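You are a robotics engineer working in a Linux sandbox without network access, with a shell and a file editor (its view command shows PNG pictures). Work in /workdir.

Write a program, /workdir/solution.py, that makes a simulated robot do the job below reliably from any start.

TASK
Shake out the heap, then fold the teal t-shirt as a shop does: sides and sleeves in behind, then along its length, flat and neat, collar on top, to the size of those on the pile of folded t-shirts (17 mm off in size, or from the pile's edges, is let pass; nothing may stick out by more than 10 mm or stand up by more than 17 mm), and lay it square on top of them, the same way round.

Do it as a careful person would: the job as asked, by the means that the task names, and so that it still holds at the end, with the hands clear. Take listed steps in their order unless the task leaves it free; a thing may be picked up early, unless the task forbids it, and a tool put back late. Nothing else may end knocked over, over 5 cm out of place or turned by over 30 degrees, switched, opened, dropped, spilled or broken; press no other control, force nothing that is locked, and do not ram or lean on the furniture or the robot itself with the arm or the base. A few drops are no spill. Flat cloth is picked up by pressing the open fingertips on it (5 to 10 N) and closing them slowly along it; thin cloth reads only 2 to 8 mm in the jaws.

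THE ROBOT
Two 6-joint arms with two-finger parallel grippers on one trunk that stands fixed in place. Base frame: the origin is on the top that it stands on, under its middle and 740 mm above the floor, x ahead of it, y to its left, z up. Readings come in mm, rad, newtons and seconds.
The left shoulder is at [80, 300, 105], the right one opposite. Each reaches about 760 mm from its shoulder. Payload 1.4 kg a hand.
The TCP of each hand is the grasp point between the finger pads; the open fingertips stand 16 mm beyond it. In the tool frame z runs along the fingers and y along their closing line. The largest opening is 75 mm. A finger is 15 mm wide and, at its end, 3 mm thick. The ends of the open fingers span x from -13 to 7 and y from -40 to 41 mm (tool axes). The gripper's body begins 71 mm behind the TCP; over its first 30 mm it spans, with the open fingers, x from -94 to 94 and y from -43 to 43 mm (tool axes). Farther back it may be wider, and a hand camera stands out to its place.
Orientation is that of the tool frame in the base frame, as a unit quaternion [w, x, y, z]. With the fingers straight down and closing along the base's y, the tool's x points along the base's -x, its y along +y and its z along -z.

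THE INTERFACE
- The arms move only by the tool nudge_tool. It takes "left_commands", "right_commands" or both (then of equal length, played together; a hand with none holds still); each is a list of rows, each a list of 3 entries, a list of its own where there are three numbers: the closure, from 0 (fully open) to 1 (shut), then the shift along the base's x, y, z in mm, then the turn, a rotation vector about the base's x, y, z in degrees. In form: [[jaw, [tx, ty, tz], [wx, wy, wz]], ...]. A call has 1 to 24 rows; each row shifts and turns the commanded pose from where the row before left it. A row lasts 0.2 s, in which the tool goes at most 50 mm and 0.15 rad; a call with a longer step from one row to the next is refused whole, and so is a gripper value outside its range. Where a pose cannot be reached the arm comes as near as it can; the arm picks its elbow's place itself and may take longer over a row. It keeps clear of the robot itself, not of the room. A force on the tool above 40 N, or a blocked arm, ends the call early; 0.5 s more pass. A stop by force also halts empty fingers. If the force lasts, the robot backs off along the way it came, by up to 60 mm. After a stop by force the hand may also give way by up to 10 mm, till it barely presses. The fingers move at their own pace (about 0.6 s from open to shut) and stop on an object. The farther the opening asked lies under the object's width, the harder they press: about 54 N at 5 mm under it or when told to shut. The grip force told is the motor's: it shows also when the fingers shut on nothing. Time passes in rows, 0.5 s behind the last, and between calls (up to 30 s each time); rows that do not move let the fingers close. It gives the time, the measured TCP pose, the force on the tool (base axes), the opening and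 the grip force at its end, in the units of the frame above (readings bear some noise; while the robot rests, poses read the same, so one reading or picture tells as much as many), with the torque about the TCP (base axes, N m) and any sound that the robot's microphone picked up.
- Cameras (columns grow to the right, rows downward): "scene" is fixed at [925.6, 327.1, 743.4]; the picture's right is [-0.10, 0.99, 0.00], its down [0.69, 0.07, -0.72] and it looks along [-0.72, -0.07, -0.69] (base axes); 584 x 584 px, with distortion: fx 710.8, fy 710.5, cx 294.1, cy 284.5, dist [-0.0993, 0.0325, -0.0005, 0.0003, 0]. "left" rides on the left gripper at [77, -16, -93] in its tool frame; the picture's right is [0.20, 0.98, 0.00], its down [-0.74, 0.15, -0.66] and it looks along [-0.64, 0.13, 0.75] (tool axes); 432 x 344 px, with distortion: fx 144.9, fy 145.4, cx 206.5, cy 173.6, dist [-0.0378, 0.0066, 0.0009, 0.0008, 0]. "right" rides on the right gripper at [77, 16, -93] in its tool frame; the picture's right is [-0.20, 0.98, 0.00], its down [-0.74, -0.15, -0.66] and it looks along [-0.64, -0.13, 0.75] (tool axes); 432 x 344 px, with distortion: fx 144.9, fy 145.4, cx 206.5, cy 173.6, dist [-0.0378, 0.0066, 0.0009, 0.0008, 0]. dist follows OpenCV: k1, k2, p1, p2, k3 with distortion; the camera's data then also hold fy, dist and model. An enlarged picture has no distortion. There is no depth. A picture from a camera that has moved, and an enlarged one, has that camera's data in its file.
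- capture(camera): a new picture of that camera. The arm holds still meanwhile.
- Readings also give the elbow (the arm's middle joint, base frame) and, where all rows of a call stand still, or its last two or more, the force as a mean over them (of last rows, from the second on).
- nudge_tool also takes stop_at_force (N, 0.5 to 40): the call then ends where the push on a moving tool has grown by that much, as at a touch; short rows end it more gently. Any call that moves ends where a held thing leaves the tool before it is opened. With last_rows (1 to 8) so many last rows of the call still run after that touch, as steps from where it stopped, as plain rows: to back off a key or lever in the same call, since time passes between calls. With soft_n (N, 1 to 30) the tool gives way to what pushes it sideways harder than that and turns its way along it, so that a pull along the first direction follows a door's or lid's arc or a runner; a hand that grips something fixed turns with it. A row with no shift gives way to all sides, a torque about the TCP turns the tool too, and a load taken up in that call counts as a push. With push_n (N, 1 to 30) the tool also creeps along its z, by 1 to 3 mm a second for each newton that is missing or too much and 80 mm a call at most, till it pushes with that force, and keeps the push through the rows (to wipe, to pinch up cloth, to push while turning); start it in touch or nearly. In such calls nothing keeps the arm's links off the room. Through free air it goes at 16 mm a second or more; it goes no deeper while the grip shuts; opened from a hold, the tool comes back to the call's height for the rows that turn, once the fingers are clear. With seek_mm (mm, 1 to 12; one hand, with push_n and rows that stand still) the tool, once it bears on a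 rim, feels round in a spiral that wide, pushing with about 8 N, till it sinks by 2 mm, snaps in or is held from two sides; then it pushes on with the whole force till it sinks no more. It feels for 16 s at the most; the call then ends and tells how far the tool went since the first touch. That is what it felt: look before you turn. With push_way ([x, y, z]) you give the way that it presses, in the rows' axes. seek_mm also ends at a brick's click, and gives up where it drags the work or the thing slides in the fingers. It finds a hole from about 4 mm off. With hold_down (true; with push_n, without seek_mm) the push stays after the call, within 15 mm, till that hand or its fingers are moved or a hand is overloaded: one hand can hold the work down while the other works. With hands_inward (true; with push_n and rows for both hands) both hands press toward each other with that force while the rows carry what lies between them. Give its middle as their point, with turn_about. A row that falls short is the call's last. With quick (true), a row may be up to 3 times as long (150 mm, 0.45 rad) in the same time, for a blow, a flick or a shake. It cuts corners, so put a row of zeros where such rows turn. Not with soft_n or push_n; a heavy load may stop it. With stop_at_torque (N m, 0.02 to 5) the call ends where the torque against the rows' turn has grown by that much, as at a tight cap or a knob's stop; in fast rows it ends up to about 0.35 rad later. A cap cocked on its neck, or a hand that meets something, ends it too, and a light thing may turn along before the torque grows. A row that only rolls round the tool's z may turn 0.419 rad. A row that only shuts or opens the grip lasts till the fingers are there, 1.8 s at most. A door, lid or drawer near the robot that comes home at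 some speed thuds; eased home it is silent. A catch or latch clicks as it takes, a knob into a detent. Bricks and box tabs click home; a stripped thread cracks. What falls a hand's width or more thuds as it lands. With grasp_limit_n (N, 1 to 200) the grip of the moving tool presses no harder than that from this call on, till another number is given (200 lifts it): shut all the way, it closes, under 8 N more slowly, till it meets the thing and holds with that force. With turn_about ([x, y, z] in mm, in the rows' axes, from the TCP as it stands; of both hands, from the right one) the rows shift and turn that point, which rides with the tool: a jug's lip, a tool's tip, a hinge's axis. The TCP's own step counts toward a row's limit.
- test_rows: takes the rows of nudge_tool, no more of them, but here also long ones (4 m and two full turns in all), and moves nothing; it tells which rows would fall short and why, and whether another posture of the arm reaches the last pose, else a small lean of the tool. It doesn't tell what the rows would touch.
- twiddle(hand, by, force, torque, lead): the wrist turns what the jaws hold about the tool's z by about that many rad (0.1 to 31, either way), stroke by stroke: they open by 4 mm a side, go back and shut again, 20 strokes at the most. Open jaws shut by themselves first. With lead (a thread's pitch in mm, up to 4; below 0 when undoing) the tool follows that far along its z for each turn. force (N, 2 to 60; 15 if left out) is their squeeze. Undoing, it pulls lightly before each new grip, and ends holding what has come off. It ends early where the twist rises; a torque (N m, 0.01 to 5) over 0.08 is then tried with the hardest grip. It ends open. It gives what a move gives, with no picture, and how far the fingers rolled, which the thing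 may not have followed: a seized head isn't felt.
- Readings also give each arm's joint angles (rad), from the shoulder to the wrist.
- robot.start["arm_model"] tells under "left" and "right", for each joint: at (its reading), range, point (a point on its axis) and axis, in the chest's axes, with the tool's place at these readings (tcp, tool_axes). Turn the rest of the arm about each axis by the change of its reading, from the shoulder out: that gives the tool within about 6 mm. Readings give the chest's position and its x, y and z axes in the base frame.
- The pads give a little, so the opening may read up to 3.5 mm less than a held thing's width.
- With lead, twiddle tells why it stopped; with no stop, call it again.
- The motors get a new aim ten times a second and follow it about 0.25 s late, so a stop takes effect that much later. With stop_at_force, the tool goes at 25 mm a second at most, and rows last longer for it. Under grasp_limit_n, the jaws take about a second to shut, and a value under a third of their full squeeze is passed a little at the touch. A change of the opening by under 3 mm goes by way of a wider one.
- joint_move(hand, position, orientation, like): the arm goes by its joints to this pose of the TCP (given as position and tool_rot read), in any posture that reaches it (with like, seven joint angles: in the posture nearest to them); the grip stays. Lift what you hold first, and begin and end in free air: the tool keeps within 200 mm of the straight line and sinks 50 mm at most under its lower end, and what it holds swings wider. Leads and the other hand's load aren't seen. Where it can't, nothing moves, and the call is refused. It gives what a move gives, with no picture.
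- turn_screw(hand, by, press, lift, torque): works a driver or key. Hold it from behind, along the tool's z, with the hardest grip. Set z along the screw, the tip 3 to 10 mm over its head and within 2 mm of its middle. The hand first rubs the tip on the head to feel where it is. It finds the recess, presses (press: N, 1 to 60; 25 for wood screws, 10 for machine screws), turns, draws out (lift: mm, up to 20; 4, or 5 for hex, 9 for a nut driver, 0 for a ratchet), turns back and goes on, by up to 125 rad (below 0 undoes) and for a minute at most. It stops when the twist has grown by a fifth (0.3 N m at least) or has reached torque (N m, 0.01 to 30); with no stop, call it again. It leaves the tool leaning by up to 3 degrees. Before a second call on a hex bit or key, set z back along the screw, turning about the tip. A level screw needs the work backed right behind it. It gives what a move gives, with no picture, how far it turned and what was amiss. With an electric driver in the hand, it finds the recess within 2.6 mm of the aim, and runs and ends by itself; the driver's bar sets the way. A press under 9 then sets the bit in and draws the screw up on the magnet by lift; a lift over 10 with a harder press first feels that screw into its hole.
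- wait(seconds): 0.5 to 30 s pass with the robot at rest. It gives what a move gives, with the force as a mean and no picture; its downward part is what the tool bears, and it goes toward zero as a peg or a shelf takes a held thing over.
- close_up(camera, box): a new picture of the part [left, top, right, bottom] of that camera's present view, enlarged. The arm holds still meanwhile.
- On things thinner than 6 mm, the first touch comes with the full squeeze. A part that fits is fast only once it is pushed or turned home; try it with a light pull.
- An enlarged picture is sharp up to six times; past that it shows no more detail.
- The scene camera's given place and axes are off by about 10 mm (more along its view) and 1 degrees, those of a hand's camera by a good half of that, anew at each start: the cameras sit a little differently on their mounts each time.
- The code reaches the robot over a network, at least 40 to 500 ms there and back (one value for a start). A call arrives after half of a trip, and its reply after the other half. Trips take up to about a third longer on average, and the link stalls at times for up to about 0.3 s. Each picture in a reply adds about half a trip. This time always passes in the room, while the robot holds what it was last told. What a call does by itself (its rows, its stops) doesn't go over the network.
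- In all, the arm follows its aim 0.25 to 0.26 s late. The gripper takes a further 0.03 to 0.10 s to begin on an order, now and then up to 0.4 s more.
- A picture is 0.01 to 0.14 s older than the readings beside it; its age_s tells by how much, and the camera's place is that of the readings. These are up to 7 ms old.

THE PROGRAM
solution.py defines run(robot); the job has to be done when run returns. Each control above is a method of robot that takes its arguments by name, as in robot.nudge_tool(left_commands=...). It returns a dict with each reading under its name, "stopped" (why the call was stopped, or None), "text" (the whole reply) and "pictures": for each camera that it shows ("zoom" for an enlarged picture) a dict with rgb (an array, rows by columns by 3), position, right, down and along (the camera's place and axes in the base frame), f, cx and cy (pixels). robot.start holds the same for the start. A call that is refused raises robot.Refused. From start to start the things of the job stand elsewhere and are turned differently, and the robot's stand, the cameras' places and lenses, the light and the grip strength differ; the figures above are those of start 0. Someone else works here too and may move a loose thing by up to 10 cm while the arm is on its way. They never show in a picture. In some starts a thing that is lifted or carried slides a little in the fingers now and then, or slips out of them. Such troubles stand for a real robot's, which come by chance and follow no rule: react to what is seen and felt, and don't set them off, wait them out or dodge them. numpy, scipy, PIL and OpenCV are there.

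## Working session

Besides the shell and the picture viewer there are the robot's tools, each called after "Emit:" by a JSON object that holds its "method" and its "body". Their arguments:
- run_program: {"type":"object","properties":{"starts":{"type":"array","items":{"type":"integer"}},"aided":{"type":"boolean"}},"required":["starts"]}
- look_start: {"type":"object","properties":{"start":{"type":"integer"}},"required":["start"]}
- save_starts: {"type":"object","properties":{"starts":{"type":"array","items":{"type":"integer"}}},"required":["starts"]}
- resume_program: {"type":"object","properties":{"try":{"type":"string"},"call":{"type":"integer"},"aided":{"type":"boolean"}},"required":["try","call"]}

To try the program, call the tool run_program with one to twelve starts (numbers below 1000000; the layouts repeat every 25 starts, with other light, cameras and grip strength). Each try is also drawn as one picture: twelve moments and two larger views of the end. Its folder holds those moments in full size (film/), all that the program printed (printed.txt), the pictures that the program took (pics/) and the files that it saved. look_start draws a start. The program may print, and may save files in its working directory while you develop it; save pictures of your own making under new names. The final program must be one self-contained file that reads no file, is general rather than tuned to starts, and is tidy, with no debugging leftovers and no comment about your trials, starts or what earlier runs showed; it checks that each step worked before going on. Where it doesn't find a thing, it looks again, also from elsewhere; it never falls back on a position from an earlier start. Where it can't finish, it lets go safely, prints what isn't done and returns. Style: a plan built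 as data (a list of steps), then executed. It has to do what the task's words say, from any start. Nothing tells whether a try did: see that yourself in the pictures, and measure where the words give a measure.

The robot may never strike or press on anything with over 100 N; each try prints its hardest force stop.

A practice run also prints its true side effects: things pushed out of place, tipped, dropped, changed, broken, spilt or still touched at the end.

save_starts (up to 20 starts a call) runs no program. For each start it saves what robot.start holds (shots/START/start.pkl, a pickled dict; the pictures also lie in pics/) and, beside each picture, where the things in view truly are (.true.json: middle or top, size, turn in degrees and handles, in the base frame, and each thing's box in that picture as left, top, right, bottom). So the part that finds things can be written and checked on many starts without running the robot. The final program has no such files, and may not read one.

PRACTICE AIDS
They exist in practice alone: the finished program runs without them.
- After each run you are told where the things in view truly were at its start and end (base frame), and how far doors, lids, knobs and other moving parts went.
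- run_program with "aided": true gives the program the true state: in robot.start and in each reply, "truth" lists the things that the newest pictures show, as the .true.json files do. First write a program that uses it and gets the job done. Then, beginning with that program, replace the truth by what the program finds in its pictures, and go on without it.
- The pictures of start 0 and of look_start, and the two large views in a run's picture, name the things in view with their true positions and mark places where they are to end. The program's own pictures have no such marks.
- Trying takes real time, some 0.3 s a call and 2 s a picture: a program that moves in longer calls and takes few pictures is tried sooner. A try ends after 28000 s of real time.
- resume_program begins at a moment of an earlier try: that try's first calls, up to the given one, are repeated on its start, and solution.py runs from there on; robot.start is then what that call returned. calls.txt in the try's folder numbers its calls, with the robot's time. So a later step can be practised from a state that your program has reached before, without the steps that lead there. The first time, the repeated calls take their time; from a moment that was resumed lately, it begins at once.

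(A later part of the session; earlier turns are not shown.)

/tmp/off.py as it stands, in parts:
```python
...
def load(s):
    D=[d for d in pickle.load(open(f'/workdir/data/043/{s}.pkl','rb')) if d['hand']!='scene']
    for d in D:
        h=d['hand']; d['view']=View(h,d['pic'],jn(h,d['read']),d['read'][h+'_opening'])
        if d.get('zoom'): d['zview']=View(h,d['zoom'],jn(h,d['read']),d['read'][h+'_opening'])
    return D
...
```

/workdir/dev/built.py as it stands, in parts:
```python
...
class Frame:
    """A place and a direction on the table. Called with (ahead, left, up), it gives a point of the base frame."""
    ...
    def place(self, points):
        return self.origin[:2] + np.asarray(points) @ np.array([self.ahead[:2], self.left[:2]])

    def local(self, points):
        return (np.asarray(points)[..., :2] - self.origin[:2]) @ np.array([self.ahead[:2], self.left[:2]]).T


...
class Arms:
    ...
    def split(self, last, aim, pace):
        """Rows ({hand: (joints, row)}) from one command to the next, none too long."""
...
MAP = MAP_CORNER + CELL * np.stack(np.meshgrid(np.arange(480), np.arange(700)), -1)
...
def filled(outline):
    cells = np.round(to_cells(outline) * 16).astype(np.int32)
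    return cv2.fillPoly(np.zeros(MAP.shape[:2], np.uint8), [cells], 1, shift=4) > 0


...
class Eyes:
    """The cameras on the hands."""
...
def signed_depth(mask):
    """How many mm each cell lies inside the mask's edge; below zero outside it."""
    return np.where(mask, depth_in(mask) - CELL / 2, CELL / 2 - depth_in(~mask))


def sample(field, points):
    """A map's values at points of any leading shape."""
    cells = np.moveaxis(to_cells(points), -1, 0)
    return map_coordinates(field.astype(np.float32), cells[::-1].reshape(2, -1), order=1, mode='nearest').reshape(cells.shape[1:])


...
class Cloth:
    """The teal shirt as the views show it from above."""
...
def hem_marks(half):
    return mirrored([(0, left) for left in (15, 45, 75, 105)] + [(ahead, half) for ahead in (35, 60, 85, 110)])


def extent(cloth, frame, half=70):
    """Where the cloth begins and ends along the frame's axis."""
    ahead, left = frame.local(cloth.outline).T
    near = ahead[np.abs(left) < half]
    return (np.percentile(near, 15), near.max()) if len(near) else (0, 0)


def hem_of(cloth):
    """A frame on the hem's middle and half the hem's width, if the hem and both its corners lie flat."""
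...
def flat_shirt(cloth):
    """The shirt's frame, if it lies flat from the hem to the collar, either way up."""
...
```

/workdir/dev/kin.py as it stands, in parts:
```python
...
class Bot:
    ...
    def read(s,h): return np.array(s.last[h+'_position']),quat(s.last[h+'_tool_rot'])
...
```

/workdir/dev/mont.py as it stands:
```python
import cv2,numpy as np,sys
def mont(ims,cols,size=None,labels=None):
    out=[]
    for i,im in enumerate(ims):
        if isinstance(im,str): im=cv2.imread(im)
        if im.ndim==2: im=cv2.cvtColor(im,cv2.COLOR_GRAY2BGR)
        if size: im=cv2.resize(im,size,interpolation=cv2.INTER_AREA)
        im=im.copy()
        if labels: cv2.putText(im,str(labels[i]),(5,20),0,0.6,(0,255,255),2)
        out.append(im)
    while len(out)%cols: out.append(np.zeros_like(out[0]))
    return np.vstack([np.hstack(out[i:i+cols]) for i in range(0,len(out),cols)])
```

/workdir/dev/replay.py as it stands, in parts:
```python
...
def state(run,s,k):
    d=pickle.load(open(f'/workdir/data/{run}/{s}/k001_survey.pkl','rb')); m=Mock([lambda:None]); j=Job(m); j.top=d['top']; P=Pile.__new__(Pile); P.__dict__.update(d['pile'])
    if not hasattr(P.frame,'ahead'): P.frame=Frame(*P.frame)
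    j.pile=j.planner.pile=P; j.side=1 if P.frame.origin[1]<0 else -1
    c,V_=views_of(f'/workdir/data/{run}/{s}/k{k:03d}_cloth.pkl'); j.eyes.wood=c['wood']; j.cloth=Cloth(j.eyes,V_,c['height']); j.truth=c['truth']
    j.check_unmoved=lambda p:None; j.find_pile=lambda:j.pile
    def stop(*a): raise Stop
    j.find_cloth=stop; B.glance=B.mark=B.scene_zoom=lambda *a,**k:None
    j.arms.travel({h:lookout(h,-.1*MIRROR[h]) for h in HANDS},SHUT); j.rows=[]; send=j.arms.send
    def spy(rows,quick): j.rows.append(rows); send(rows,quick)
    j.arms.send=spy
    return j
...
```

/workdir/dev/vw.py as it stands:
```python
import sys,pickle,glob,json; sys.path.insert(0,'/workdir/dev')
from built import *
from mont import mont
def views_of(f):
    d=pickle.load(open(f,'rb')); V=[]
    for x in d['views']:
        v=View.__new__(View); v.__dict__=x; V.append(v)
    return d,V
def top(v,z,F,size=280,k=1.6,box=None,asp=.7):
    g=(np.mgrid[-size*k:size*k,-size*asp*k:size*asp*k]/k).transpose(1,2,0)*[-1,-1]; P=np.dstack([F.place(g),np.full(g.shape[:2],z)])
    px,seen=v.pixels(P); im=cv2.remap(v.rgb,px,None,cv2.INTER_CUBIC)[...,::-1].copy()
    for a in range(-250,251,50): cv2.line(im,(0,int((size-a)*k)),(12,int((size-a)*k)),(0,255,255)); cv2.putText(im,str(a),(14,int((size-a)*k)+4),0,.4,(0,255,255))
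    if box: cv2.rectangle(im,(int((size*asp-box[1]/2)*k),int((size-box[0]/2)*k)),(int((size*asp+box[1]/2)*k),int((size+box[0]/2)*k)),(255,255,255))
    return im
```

View /workdir/dev/m1.png

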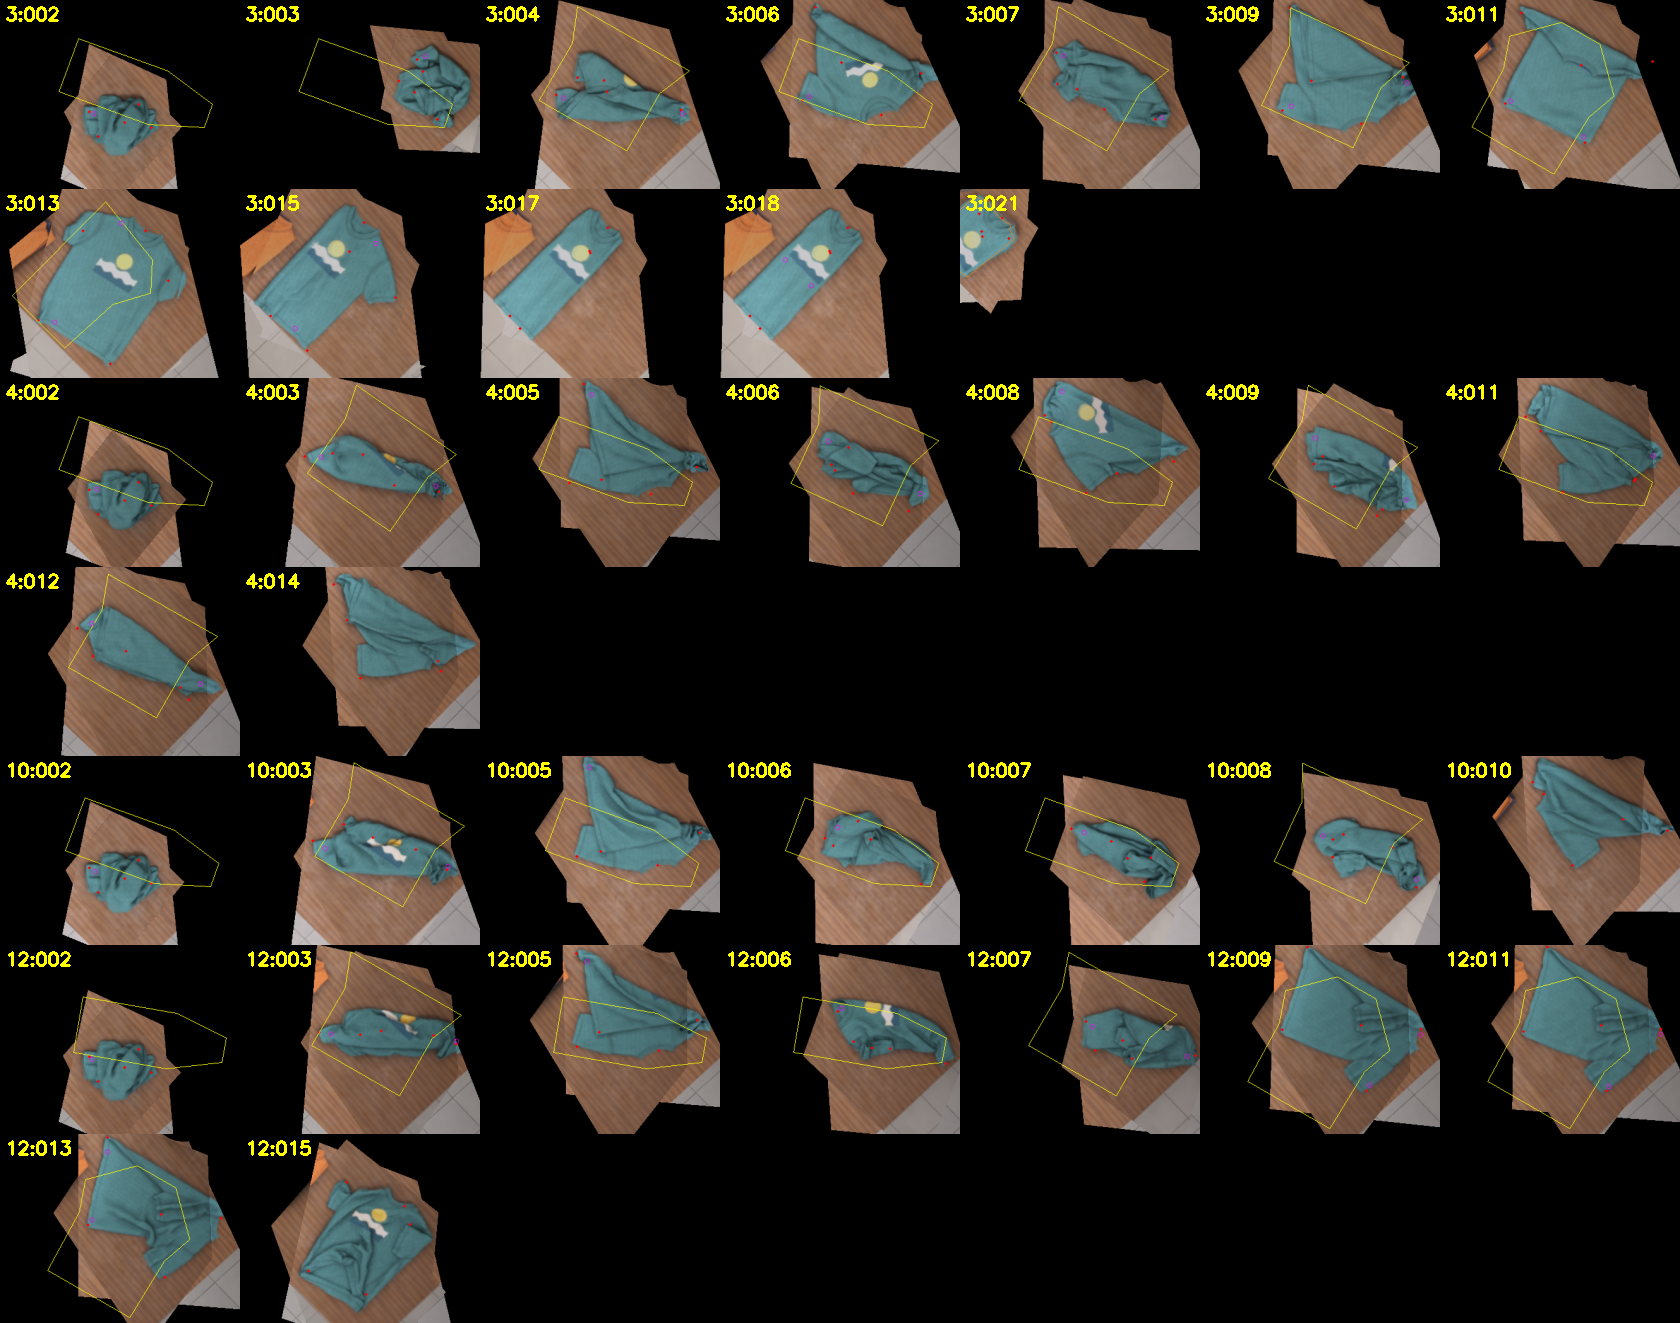

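```bash
cd /workdir/dev; cat > /tmp/a6.py <<'E'
import sys,re,os; sys.path.insert(0,'/workdir/dev')
from replay import *
B.trace=lambda *a:None
out=[]
for run in sys.argv[1].split(','):
  for s in sorted(map(int,os.listdir(f'/workdir/data/{run}'))):
    L=open(f'/workdir/data/{run}/{s}/log.txt').read().split('\n'); laid=None; op=''; F=None
    for l in L:
        if l.startswith('OP'): op=l
        if l.startswith('TROUBLE'): op=''
        if l.startswith('  place'): m=re.findall(r'-?\d+',l); F=Frame((int(m[0]),int(m[1])),int(m[2]))
        if l.startswith('SEEN'):
            if 'fold' in op: break
            k=int(l[6:9]); d=pickle.load(open(f'/workdir/data/{run}/{s}/k001_survey.pkl','rb'))
            c,V_=views_of(f'/workdir/data/{run}/{s}/k{k:03d}_cloth.pkl'); e=Eyes.__new__(Eyes); e.wood=c['wood']; cl=Cloth(e,V_,c['height'])
            out.append(dict(run=run,s=s,k=k,hands=(1 if 'string' in op else 2 if 'shake' in op else 0) if op else None,F=F and (F.origin,F.angle),outline=cl.outline,print=cl.print,chest=cl.chest and (cl.chest.origin,cl.chest.angle),truth=c['truth'],side=1 if s!=24 else -1))
pickle.dump(out,open('/workdir/data/open_%s.pkl'%sys.argv[1].replace(',','_'),'wb')); print(len(out))
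E
time python /tmp/a6.py 048,050,052; for r in 048 050 052; do for d in /workdir/data/$r/*; do echo $r ${d##*/} $(grep -E "^(OP|TROUBLE)" $d/log.txt | sed -E 's/OP string.*/S/; s/OP shake.*/K/; s/OP lay.*/H/; s/OP fold the first.*/1/; s/OP fold the second.*/2/; s/OP fold it.*/P/; s/TROUBLE.*/!/'); done; done
```

```text
240
048 11 OP rope OP sleeves OP rope OP sleeves OP hem ! OP rope
048 13 OP rope OP sleeves OP hem ! ! OP rope OP hem ! OP sleeves !
048 14 OP rope OP sleeves OP hem ! OP hem ! OP rope OP sleeves
048 15 OP rope OP sleeves OP hem OP ends OP sleeves ! OP ends OP sleeves
048 16 OP rope OP ends OP rope OP ends OP sleeves ! OP ends OP sleeves OP hem
048 18 OP rope OP sleeves OP hem ! OP rope OP rope ! OP rope OP rope
048 19 OP rope OP rope ! ! ! ! OP rope
048 2 OP rope OP sleeves OP hem ! OP rope OP hem ! OP hem ! ! ! !
048 22 OP rope OP sleeves OP hem ! ! OP rope OP ends OP sleeves ! OP ends
048 23 OP rope OP sleeves OP hem ! OP rope OP sleeves OP rope
048 5 OP rope OP sleeves OP hem ! OP rope OP sleeves OP hem OP hem !
048 9 OP rope OP rope OP ends ! OP sleeves OP ends OP hem OP fold_first_side 38 OP fold_second_side 45 OP fold_onto_pile 48 !
050 11 S K K H 1 ! 1 ! 1 !
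050 13 S K K H 1 ! 1 ! 1 !
050 14 S K H 1 ! 1 ! 1 ! S K K H 1 ! 1 ! 1 !
050 15 S K H 1 2 P
050 16 S K K H S S
050 18 S K H 1 2 P ! P ! P !
050 19 S K H 1 ! 1 ! 1 ! S K K H 1 !
050 2 S K K H H H
050 22 S K K H ! S !
050 23 S K K ! H 1 ! 1 ! 1 !
050 5 S K H 1 2 P
050 9 S K H 1 2 P
052 1 S K H 1 2 P
052 10 S K S S S K
052 12 S K S S K H ! H ! H
052 17 S K H 1 2 P
052 20 S K K H 1 2 P
052 21 S K K H 1 2 P
052 24 S K H 1 2 ! 2 P !
052 3 S S K S K K H 1 2 P
052 4 S K S K S K S K
052 6 S K H 1 2 P
052 7 S K K H 1 2 P
052 8 S K K H 1 2 P
real	0m34.062s
user	0m27.796s
sys	0m5.472s
```

```bash
cd /workdir/dev; cat > /tmp/a7.py <<'E'
import sys,pickle; sys.path.insert(0,'/workdir/dev')
from built import *
import built as B
B.trace=lambda *a:None
def cloth_of(d):
    c=Cloth.__new__(Cloth); c.outline=d['outline']; c.mask=filled(c.outline); c.depth=signed_depth(c.mask); c.area,c.middle=c.mask.sum()*4,MAP[c.mask].mean(0); c.print=d['print']; c.chest=d['chest'] and Frame(*d['chest']); return c
D=pickle.load(open('/workdir/data/open_048_050_052.pkl','rb'))
if __name__=='__main__':
  for d in D:
    c=cloth_of(d)
    if c.area<80000 or not d['truth']: continue
    h=hem_of(c); C=np.array(d['truth']['own_corners'])[:,:2]
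    w=np.linalg.norm(C[0]-C[1])
    if h:
        F,half=h; m=sample(c.depth,F.place(hem_marks(half))); print(d['run'],d['s'],d['k'],d['hands'],round(c.area),'half',round(half),'max',np.abs(m).max().round(),'p85',np.percentile(np.abs(m),85).round(),'hem corners',F.local(C[:2]).round().tolist(),'ang',round(F.angle),'flat',bool(flat_shirt(c)),'len',round(extent(c,F)[1]))
    elif w>240: print(d['run'],d['s'],d['k'],d['hands'],round(c.area),'   no hem; true width',round(w))
E
python /tmp/a7.py
```

```text
048 2 6 0 101188 half 156 max 4.0 p85 3.0 hem corners [[-1.0, -154.0], [-1.0, 159.0]] ang 333 flat False len 303
048 5 6 0 106240 half 157 max 3.0 p85 2.0 hem corners [[19.0, -151.0], [11.0, 165.0]] ang 324 flat False len 324
048 5 13 0 95804 half 157 max 2.0 p85 2.0 hem corners [[10.0, -138.0], [9.0, 151.0]] ang 330 flat False len 282
048 5 15 0 120808 half 155 max 3.0 p85 2.0 hem corners [[38.0, 156.0], [34.0, -143.0]] ang 114 flat True len 389
048 9 13 0 100068 half 155 max 9.0 p85 3.0 hem corners [[37.0, 137.0], [24.0, -126.0]] ang 330 flat False len 299
048 9 15 0 129168 half 161 max 5.0 p85 3.0 hem corners [[17.0, 143.0], [12.0, -135.0]] ang -2 flat True len 410
048 11 10 0 101888 half 156 max 4.0 p85 2.0 hem corners [[12.0, -149.0], [15.0, 147.0]] ang 329 flat False len 302
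048 13 6 0 109744 half 158 max 4.0 p85 2.0 hem corners [[6.0, -150.0], [-2.0, 168.0]] ang 325 flat False len 327
048 14 6 0 106684 half 157 max 2.0 p85 2.0 hem corners [[-6.0, -163.0], [-9.0, 152.0]] ang 324 flat False len 320
048 15 6 0 100056 half 155 max 3.0 p85 2.0 hem corners [[12.0, -142.0], [12.0, 134.0]] ang 335 flat False len 302
048 15 8 0 126452 half 158 max 3.0 p85 2.0 hem corners [[31.0, 155.0], [27.0, -141.0]] ang 113 flat True len 393
048 15 11 0 88412    no hem; true width 251
048 15 13 None 88876    no hem; true width 252
048 15 19 0 104312 half 158 max 3.0 p85 2.0 hem corners [[9.0, 150.0], [10.0, -147.0]] ang 326 flat False len 308
048 16 6 0 82880    no hem; true width 285
048 16 15 0 95076    no hem; true width 256
048 16 18 0 107352 half 161 max 2.0 p85 1.0 hem corners [[11.0, 159.0], [14.0, -146.0]] ang 327 flat False len 308
048 16 20 0 134908 half 158 max 7.0 p85 2.0 hem corners [[4.0, 157.0], [5.0, -149.0]] ang 358 flat True len 413
048 18 6 0 99172 half 159 max 3.0 p85 2.0 hem corners [[11.0, -146.0], [17.0, 161.0]] ang 325 flat False len 287
048 22 6 0 104280 half 158 max 3.0 p85 2.0 hem corners [[9.0, -154.0], [2.0, 160.0]] ang 330 flat False len 307
048 22 13 0 92528    no hem; true width 264
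048 22 15 None 92092    no hem; true width 264
048 22 18 0 89184    no hem; true width 290
048 23 6 0 120400 half 159 max 3.0 p85 3.0 hem corners [[10.0, -155.0], [19.0, 158.0]] ang 321 flat False len 360
050 2 9 0 85792 half 153 max 6.0 p85 2.0 hem corners [[14.0, 137.0], [4.0, -145.0]] ang 152 flat False len 307
050 2 11 0 88880 half 163 max 5.0 p85 4.0 hem corners [[291.0, 165.0], [-1.0, 162.0]] ang 238 flat False len 315
050 2 13 0 114900 half 141 max 11.0 p85 8.0 hem corners [[-10.0, -127.0], [-13.0, 108.0]] ang 230 flat True len 384
050 5 5 2 107664 half 158 max 4.0 p85 2.0 hem corners [[-4.0, 146.0], [-4.0, -163.0]] ang 151 flat False len 320
050 5 7 0 130528 half 151 max 12.0 p85 5.0 hem corners [[-6.0, 100.0], [-6.0, -151.0]] ang 150 flat True len 426
050 9 5 2 102264 half 157 max 3.0 p85 3.0 hem corners [[-4.0, 148.0], [-26.0, -148.0]] ang 148 flat False len 309
050 9 7 0 135948 half 161 max 4.0 p85 3.0 hem corners [[-0.0, 161.0], [-33.0, -131.0]] ang 152 flat True len 419
050 11 5 2 89072    no hem; true width 249
050 11 7 2 105896 half 158 max 3.0 p85 2.0 hem corners [[-1.0, 162.0], [-5.0, -158.0]] ang 150 flat False len 310
050 11 9 0 138576 half 158 max 6.0 p85 2.0 hem corners [[-6.0, 155.0], [-3.0, -140.0]] ang 151 flat True len 437
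050 11 11 None 138684 half 158 max 8.0 p85 3.0 hem corners [[-6.0, 153.0], [-0.0, -140.0]] ang 150 flat True len 438
050 11 13 None 138392 half 158 max 7.0 p85 3.0 hem corners [[-4.0, 153.0], [-1.0, -139.0]] ang 151 flat True len 438
050 11 15 None 138964 half 158 max 6.0 p85 3.0 hem corners [[-2.0, 154.0], [-2.0, -138.0]] ang 152 flat True len 439
050 13 5 2 94964    no hem; true width 256
050 13 7 2 98088 half 154 max 6.0 p85 2.0 hem corners [[-3.0, 146.0], [10.0, -176.0]] ang 150 flat False len 293
050 13 9 0 134492 half 157 max 5.0 p85 1.0 hem corners [[-9.0, 144.0], [-2.0, -178.0]] ang 151 flat True len 416
050 13 11 None 134940 half 155 max 6.0 p85 2.0 hem corners [[-10.0, 143.0], [-1.0, -176.0]] ang 152 flat True len 420
050 13 13 None 135848 half 154 max 7.0 p85 3.0 hem corners [[-12.0, 140.0], [-1.0, -174.0]] ang 153 flat True len 424
050 13 15 None 135984 half 156 max 6.0 p85 3.0 hem corners [[-11.0, 141.0], [-3.0, -173.0]] ang 155 flat True len 426
050 14 5 2 109456 half 157 max 6.0 p85 2.0 hem corners [[14.0, 160.0], [12.0, -154.0]] ang 148 flat False len 331
050 14 7 0 134312 half 150 max 5.0 p85 3.0 hem corners [[8.0, 146.0], [11.0, -137.0]] ang 150 flat True len 431
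050 14 9 None 133900 half 150 max 5.0 p85 3.0 hem corners [[10.0, 148.0], [11.0, -138.0]] ang 150 flat True len 431
050 14 11 None 134100 half 150 max 5.0 p85 3.0 hem corners [[10.0, 149.0], [11.0, -138.0]] ang 150 flat True len 431
050 14 13 None 134144 half 150 max 5.0 p85 3.0 hem corners [[9.0, 149.0], [11.0, -138.0]] ang 150 flat True len 430
050 14 18 2 105176 half 157 max 4.0 p85 2.0 hem corners [[11.0, 158.0], [19.0, -151.0]] ang 143 flat False len 317
050 14 20 0 131468 half 149 max 5.0 p85 3.0 hem corners [[12.0, 142.0], [17.0, -145.0]] ang 150 flat True len 435
050 14 22 None 131544 half 149 max 5.0 p85 3.0 hem corners [[15.0, 141.0], [18.0, -146.0]] ang 150 flat True len 436
050 14 24 None 131600 half 150 max 5.0 p85 3.0 hem corners [[13.0, 143.0], [19.0, -147.0]] ang 150 flat True len 435
050 14 26 None 131548 half 150 max 5.0 p85 3.0 hem corners [[13.0, 142.0], [19.0, -148.0]] ang 149 flat True len 435
050 15 5 2 105756 half 158 max 5.0 p85 3.0 hem corners [[8.0, 136.0], [6.0, -158.0]] ang 151 flat False len 312
050 15 7 0 135064 half 159 max 3.0 p85 2.0 hem corners [[7.0, 143.0], [2.0, -156.0]] ang 150 flat True len 421
050 16 5 2 96100    no hem; true width 268
050 16 7 2 102372 half 155 max 4.0 p85 2.0 hem corners [[7.0, -155.0], [-5.0, 156.0]] ang 155 flat False len 309
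050 16 9 0 128552 half 148 max 6.0 p85 3.0 hem corners [[-6.0, -143.0], [22.0, 143.0]] ang 150 flat True len 427
050 18 5 2 108320 half 159 max 4.0 p85 2.0 hem corners [[-5.0, 156.0], [-13.0, -155.0]] ang 153 flat False len 320
050 18 7 0 136728 half 161 max 4.0 p85 2.0 hem corners [[-3.0, 166.0], [-13.0, -149.0]] ang 148 flat True len 419
050 19 5 2 100712 half 157 max 3.0 p85 2.0 hem corners [[5.0, 155.0], [2.0, -160.0]] ang 147 flat False len 305
050 19 7 0 129112 half 142 max 7.0 p85 2.0 hem corners [[0.0, 133.0], [-2.0, -136.0]] ang 150 flat True len 433
050 19 9 None 128312 half 142 max 5.0 p85 2.0 hem corners [[2.0, 133.0], [-2.0, -138.0]] ang 150 flat True len 433
050 19 11 None 128300 half 142 max 5.0 p85 2.0 hem corners [[2.0, 134.0], [-2.0, -138.0]] ang 150 flat True len 433
050 19 13 None 128432 half 143 max 4.0 p85 2.0 hem corners [[3.0, 135.0], [-1.0, -139.0]] ang 150 flat True len 431
050 19 18 2 105476 half 156 max 2.0 p85 2.0 hem corners [[3.0, 160.0], [-1.0, -161.0]] ang 146 flat False len 313
050 19 20 0 134608 half 151 max 6.0 p85 3.0 hem corners [[-2.0, 148.0], [-5.0, -153.0]] ang 151 flat True len 434
050 22 5 2 90900    no hem; true width 278
050 22 7 2 106964 half 155 max 4.0 p85 4.0 hem corners [[12.0, -144.0], [-0.0, 154.0]] ang 143 flat False len 324
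050 23 5 2 92060    no hem; true width 281
050 23 8 None 101268 half 159 max 4.0 p85 2.0 hem corners [[-6.0, 165.0], [-9.0, -151.0]] ang 163 flat False len 302
050 23 10 0 135656 half 151 max 8.0 p85 4.0 hem corners [[30.0, 141.0], [-10.0, -144.0]] ang 150 flat True len 435
050 23 12 None 136224 half 151 max 6.0 p85 3.0 hem corners [[22.0, 148.0], [-10.0, -146.0]] ang 151 flat True len 435
050 23 14 None 136660 half 152 max 6.0 p85 3.0 hem corners [[20.0, 150.0], [-10.0, -145.0]] ang 151 flat True len 435
050 23 16 None 136632 half 152 max 6.0 p85 2.0 hem corners [[19.0, 151.0], [-10.0, -145.0]] ang 151 flat True len 435
052 1 5 2 95328 half 154 max 4.0 p85 3.0 hem corners [[15.0, 151.0], [20.0, -143.0]] ang 133 flat False len 288
052 1 7 0 136244 half 155 max 4.0 p85 3.0 hem corners [[3.0, 150.0], [13.0, -152.0]] ang 147 flat True len 427
052 3 9 2 100104    no hem; true width 242
052 3 11 2 106036 half 159 max 5.0 p85 2.0 hem corners [[5.0, 142.0], [5.0, -139.0]] ang 154 flat False len 318
052 3 13 0 140424 half 153 max 10.0 p85 3.0 hem corners [[-1.0, 126.0], [5.0, -140.0]] ang 148 flat True len 439
052 4 8 2 81144 half 166 max 16.0 p85 7.0 hem corners [[298.0, -221.0], [123.0, -166.0]] ang 119 flat False len 277
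052 6 5 2 104200 half 157 max 3.0 p85 2.0 hem corners [[14.0, 145.0], [26.0, -166.0]] ang 150 flat False len 315
052 6 7 0 135964 half 152 max 7.0 p85 4.0 hem corners [[9.0, 117.0], [20.0, -156.0]] ang 149 flat True len 439
052 7 5 2 99792    no hem; true width 252
052 7 7 2 102484 half 160 max 3.0 p85 2.0 hem corners [[6.0, 144.0], [5.0, -162.0]] ang 150 flat False len 301
052 7 9 0 140284 half 159 max 4.0 p85 3.0 hem corners [[4.0, 139.0], [-9.0, -150.0]] ang 151 flat True len 423
052 8 5 2 93960    no hem; true width 280
052 8 7 2 100652 half 154 max 4.0 p85 3.0 hem corners [[7.0, 132.0], [8.0, -169.0]] ang 160 flat False len 309
052 8 9 0 133160 half 147 max 14.0 p85 5.0 hem corners [[1.0, 114.0], [7.0, -146.0]] ang 148 flat True len 431
052 12 9 2 111204 half 144 max 13.0 p85 6.0 hem corners [[6.0, -120.0], [-0.0, 154.0]] ang 72 flat False len 434
052 12 11 None 109908 half 146 max 16.0 p85 7.0 hem corners [[328.0, 185.0], [463.0, -60.0]] ang 225 flat False len 465
052 12 13 None 103388 half 140 max 17.0 p85 5.0 hem corners [[7.0, -132.0], [5.0, 152.0]] ang 77 flat True len 417
052 17 5 2 98388 half 156 max 3.0 p85 2.0 hem corners [[0.0, 154.0], [-3.0, -159.0]] ang 140 flat False len 299
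052 17 7 0 133504 half 156 max 3.0 p85 2.0 hem corners [[-2.0, 165.0], [-17.0, -141.0]] ang 152 flat True len 415
052 20 5 2 92864    no hem; true width 257
052 20 7 2 98724 half 156 max 4.0 p85 2.0 hem corners [[11.0, 164.0], [14.0, -134.0]] ang 155 flat False len 300
052 20 9 0 136896 half 152 max 6.0 p85 4.0 hem corners [[3.0, 135.0], [6.0, -129.0]] ang 149 flat True len 435
052 21 5 2 97484    no hem; true width 257
052 21 7 2 98692 half 158 max 2.0 p85 2.0 hem corners [[12.0, 164.0], [17.0, -151.0]] ang 154 flat False len 300
052 21 9 0 137188 half 159 max 3.0 p85 2.0 hem corners [[18.0, 164.0], [13.0, -151.0]] ang 151 flat True len 425
052 24 5 2 95012 half 155 max 4.0 p85 3.0 hem corners [[-5.0, 137.0], [8.0, -154.0]] ang 208 flat False len 293
052 24 7 0 140292 half 157 max 9.0 p85 4.0 hem corners [[-8.0, 140.0], [7.0, -145.0]] ang 209 flat True len 438
```

```bash
cd /workdir; python - <<'E'
import pickle,glob,json
d=pickle.load(open(sorted(glob.glob('/workdir/data/052/3/k*_truth.pkl'))[-1],'rb'))
for t in d['truth']: print(json.dumps(t)[:900])
E
ls runs/052_start3 | head -80 | tr '\n' ' '; cat runs/052_start3/printed.txt
```

```text
{"name": "teal t-shirt", "centre": [262.0, -202.0, 56.0], "corners": [[386.0, -219.0, 54.0], [260.0, -60.0, 47.0], [124.0, -177.0, 52.0], [266.0, -326.0, 48.0]], "top_z": 84.0, "own_corners": [[179.0, -180.0, 43.0], [256.0, -86.0, 49.0], [234.0, -172.0, 57.0], [250.0, -169.0, 56.0]], "lies_open": 0.28, "neck": [193.0, -108.0, 43.0]}
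{"name": "folded orange t-shirt", "centre": [255.0, -192.0, 31.0], "size": [189.0, 229.0, 21.0], "yaw": 42.0, "tilt": 0, "foot_top_z": [21.0, 42.0]}
{"name": "folded blue t-shirt", "centre": [248.0, -185.0, 10.0], "size": [189.0, 229.0, 21.0], "yaw": 39.0, "tilt": 0, "foot_top_z": [-2.0, 22.0]}
calls.txt film film.png gl005.jpg gl008.jpg gl010.jpg gl012.jpg gl014.jpg gl016.jpg gl019.jpg gl020.jpg k001_survey.pkl k002_cloth.pkl k003_cloth.pkl k004_cloth.pkl k005_glance.pkl k006_cloth.pkl k007_cloth.pkl k008_glance.pkl k009_cloth.pkl k010_glance.pkl k011_cloth.pkl k012_glance.pkl k013_cloth.pkl k014_glance.pkl k015_cloth.pkl k016_glance.pkl k017_cloth.pkl k018_pile.pkl k019_glance.pkl k020_glance.pkl k021_cloth.pkl k022_truth.pkl log.txt pics printed.txt solution.py top002.png top003.png top004.png top006.png top007.png top009.png top011.png top013.png top015.png top017.png top018.png top021.png string the heap out
string the heap out
shake it out by two corners
string the heap out
shake it out by two corners
shake it out by two corners
lay it flat from its hem
fold the first side in behind
fold the second side in behind
fold it along its length onto the pile
The teal shirt lies folded on the pile.
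```

```bash
cd /workdir/dev; cp -r src src_052; grep -h " pile " /workdir/data/05[02]/*/log.txt | grep -v -E "RESULT|OP" | awk '{print $(NF-2),$(NF-1),$NF}' | tr '\n' ';'; cat /tmp/sub.py; python - <<'E'
import sys; sys.path.insert(0,'/workdir/dev')
from mont import mont
import cv2,glob
ims=[];lab=[]
for s in (1,6,7,8,17,21):
    import re
    L=open(f'/workdir/data/052/{s}/log.txt').read(); L=L[L.index('OP fold the second'):]; g=re.findall(r'gl(\d+)',L)[0]
    ims.append(cv2.resize(cv2.imread(f'/workdir/data/052/{s}/gl{g}.jpg')[170:400,40:330],None,fx=2,fy=2,interpolation=cv2.INTER_CUBIC)); lab.append(str(s))
cv2.imwrite('/workdir/dev/m1.png',mont(ims,3,None,lab))
E
```

```text
213 170 40;216 173 28;217 175 28;215 176 28;217 169 36;216 172 40;not in sight;not in sight;not in sight;215 173 36;215 172 28;213 172 36;214 171 36;215 173 36;214 172 40;216 175 32;214 171 32;211 172 28;215 174 28;214 169 38;217 174 28;209 168 40;215 172 34;214 171 34;219 176 28;212 167 40;214 173 28;def sub(f,a,b):
    f='/workdir/dev/src/'+f+'.py'; s=open(f).read(); assert s.count(a)==1,(f,s.count(a),a); open(f,'w').write(s.replace(a,b))
```

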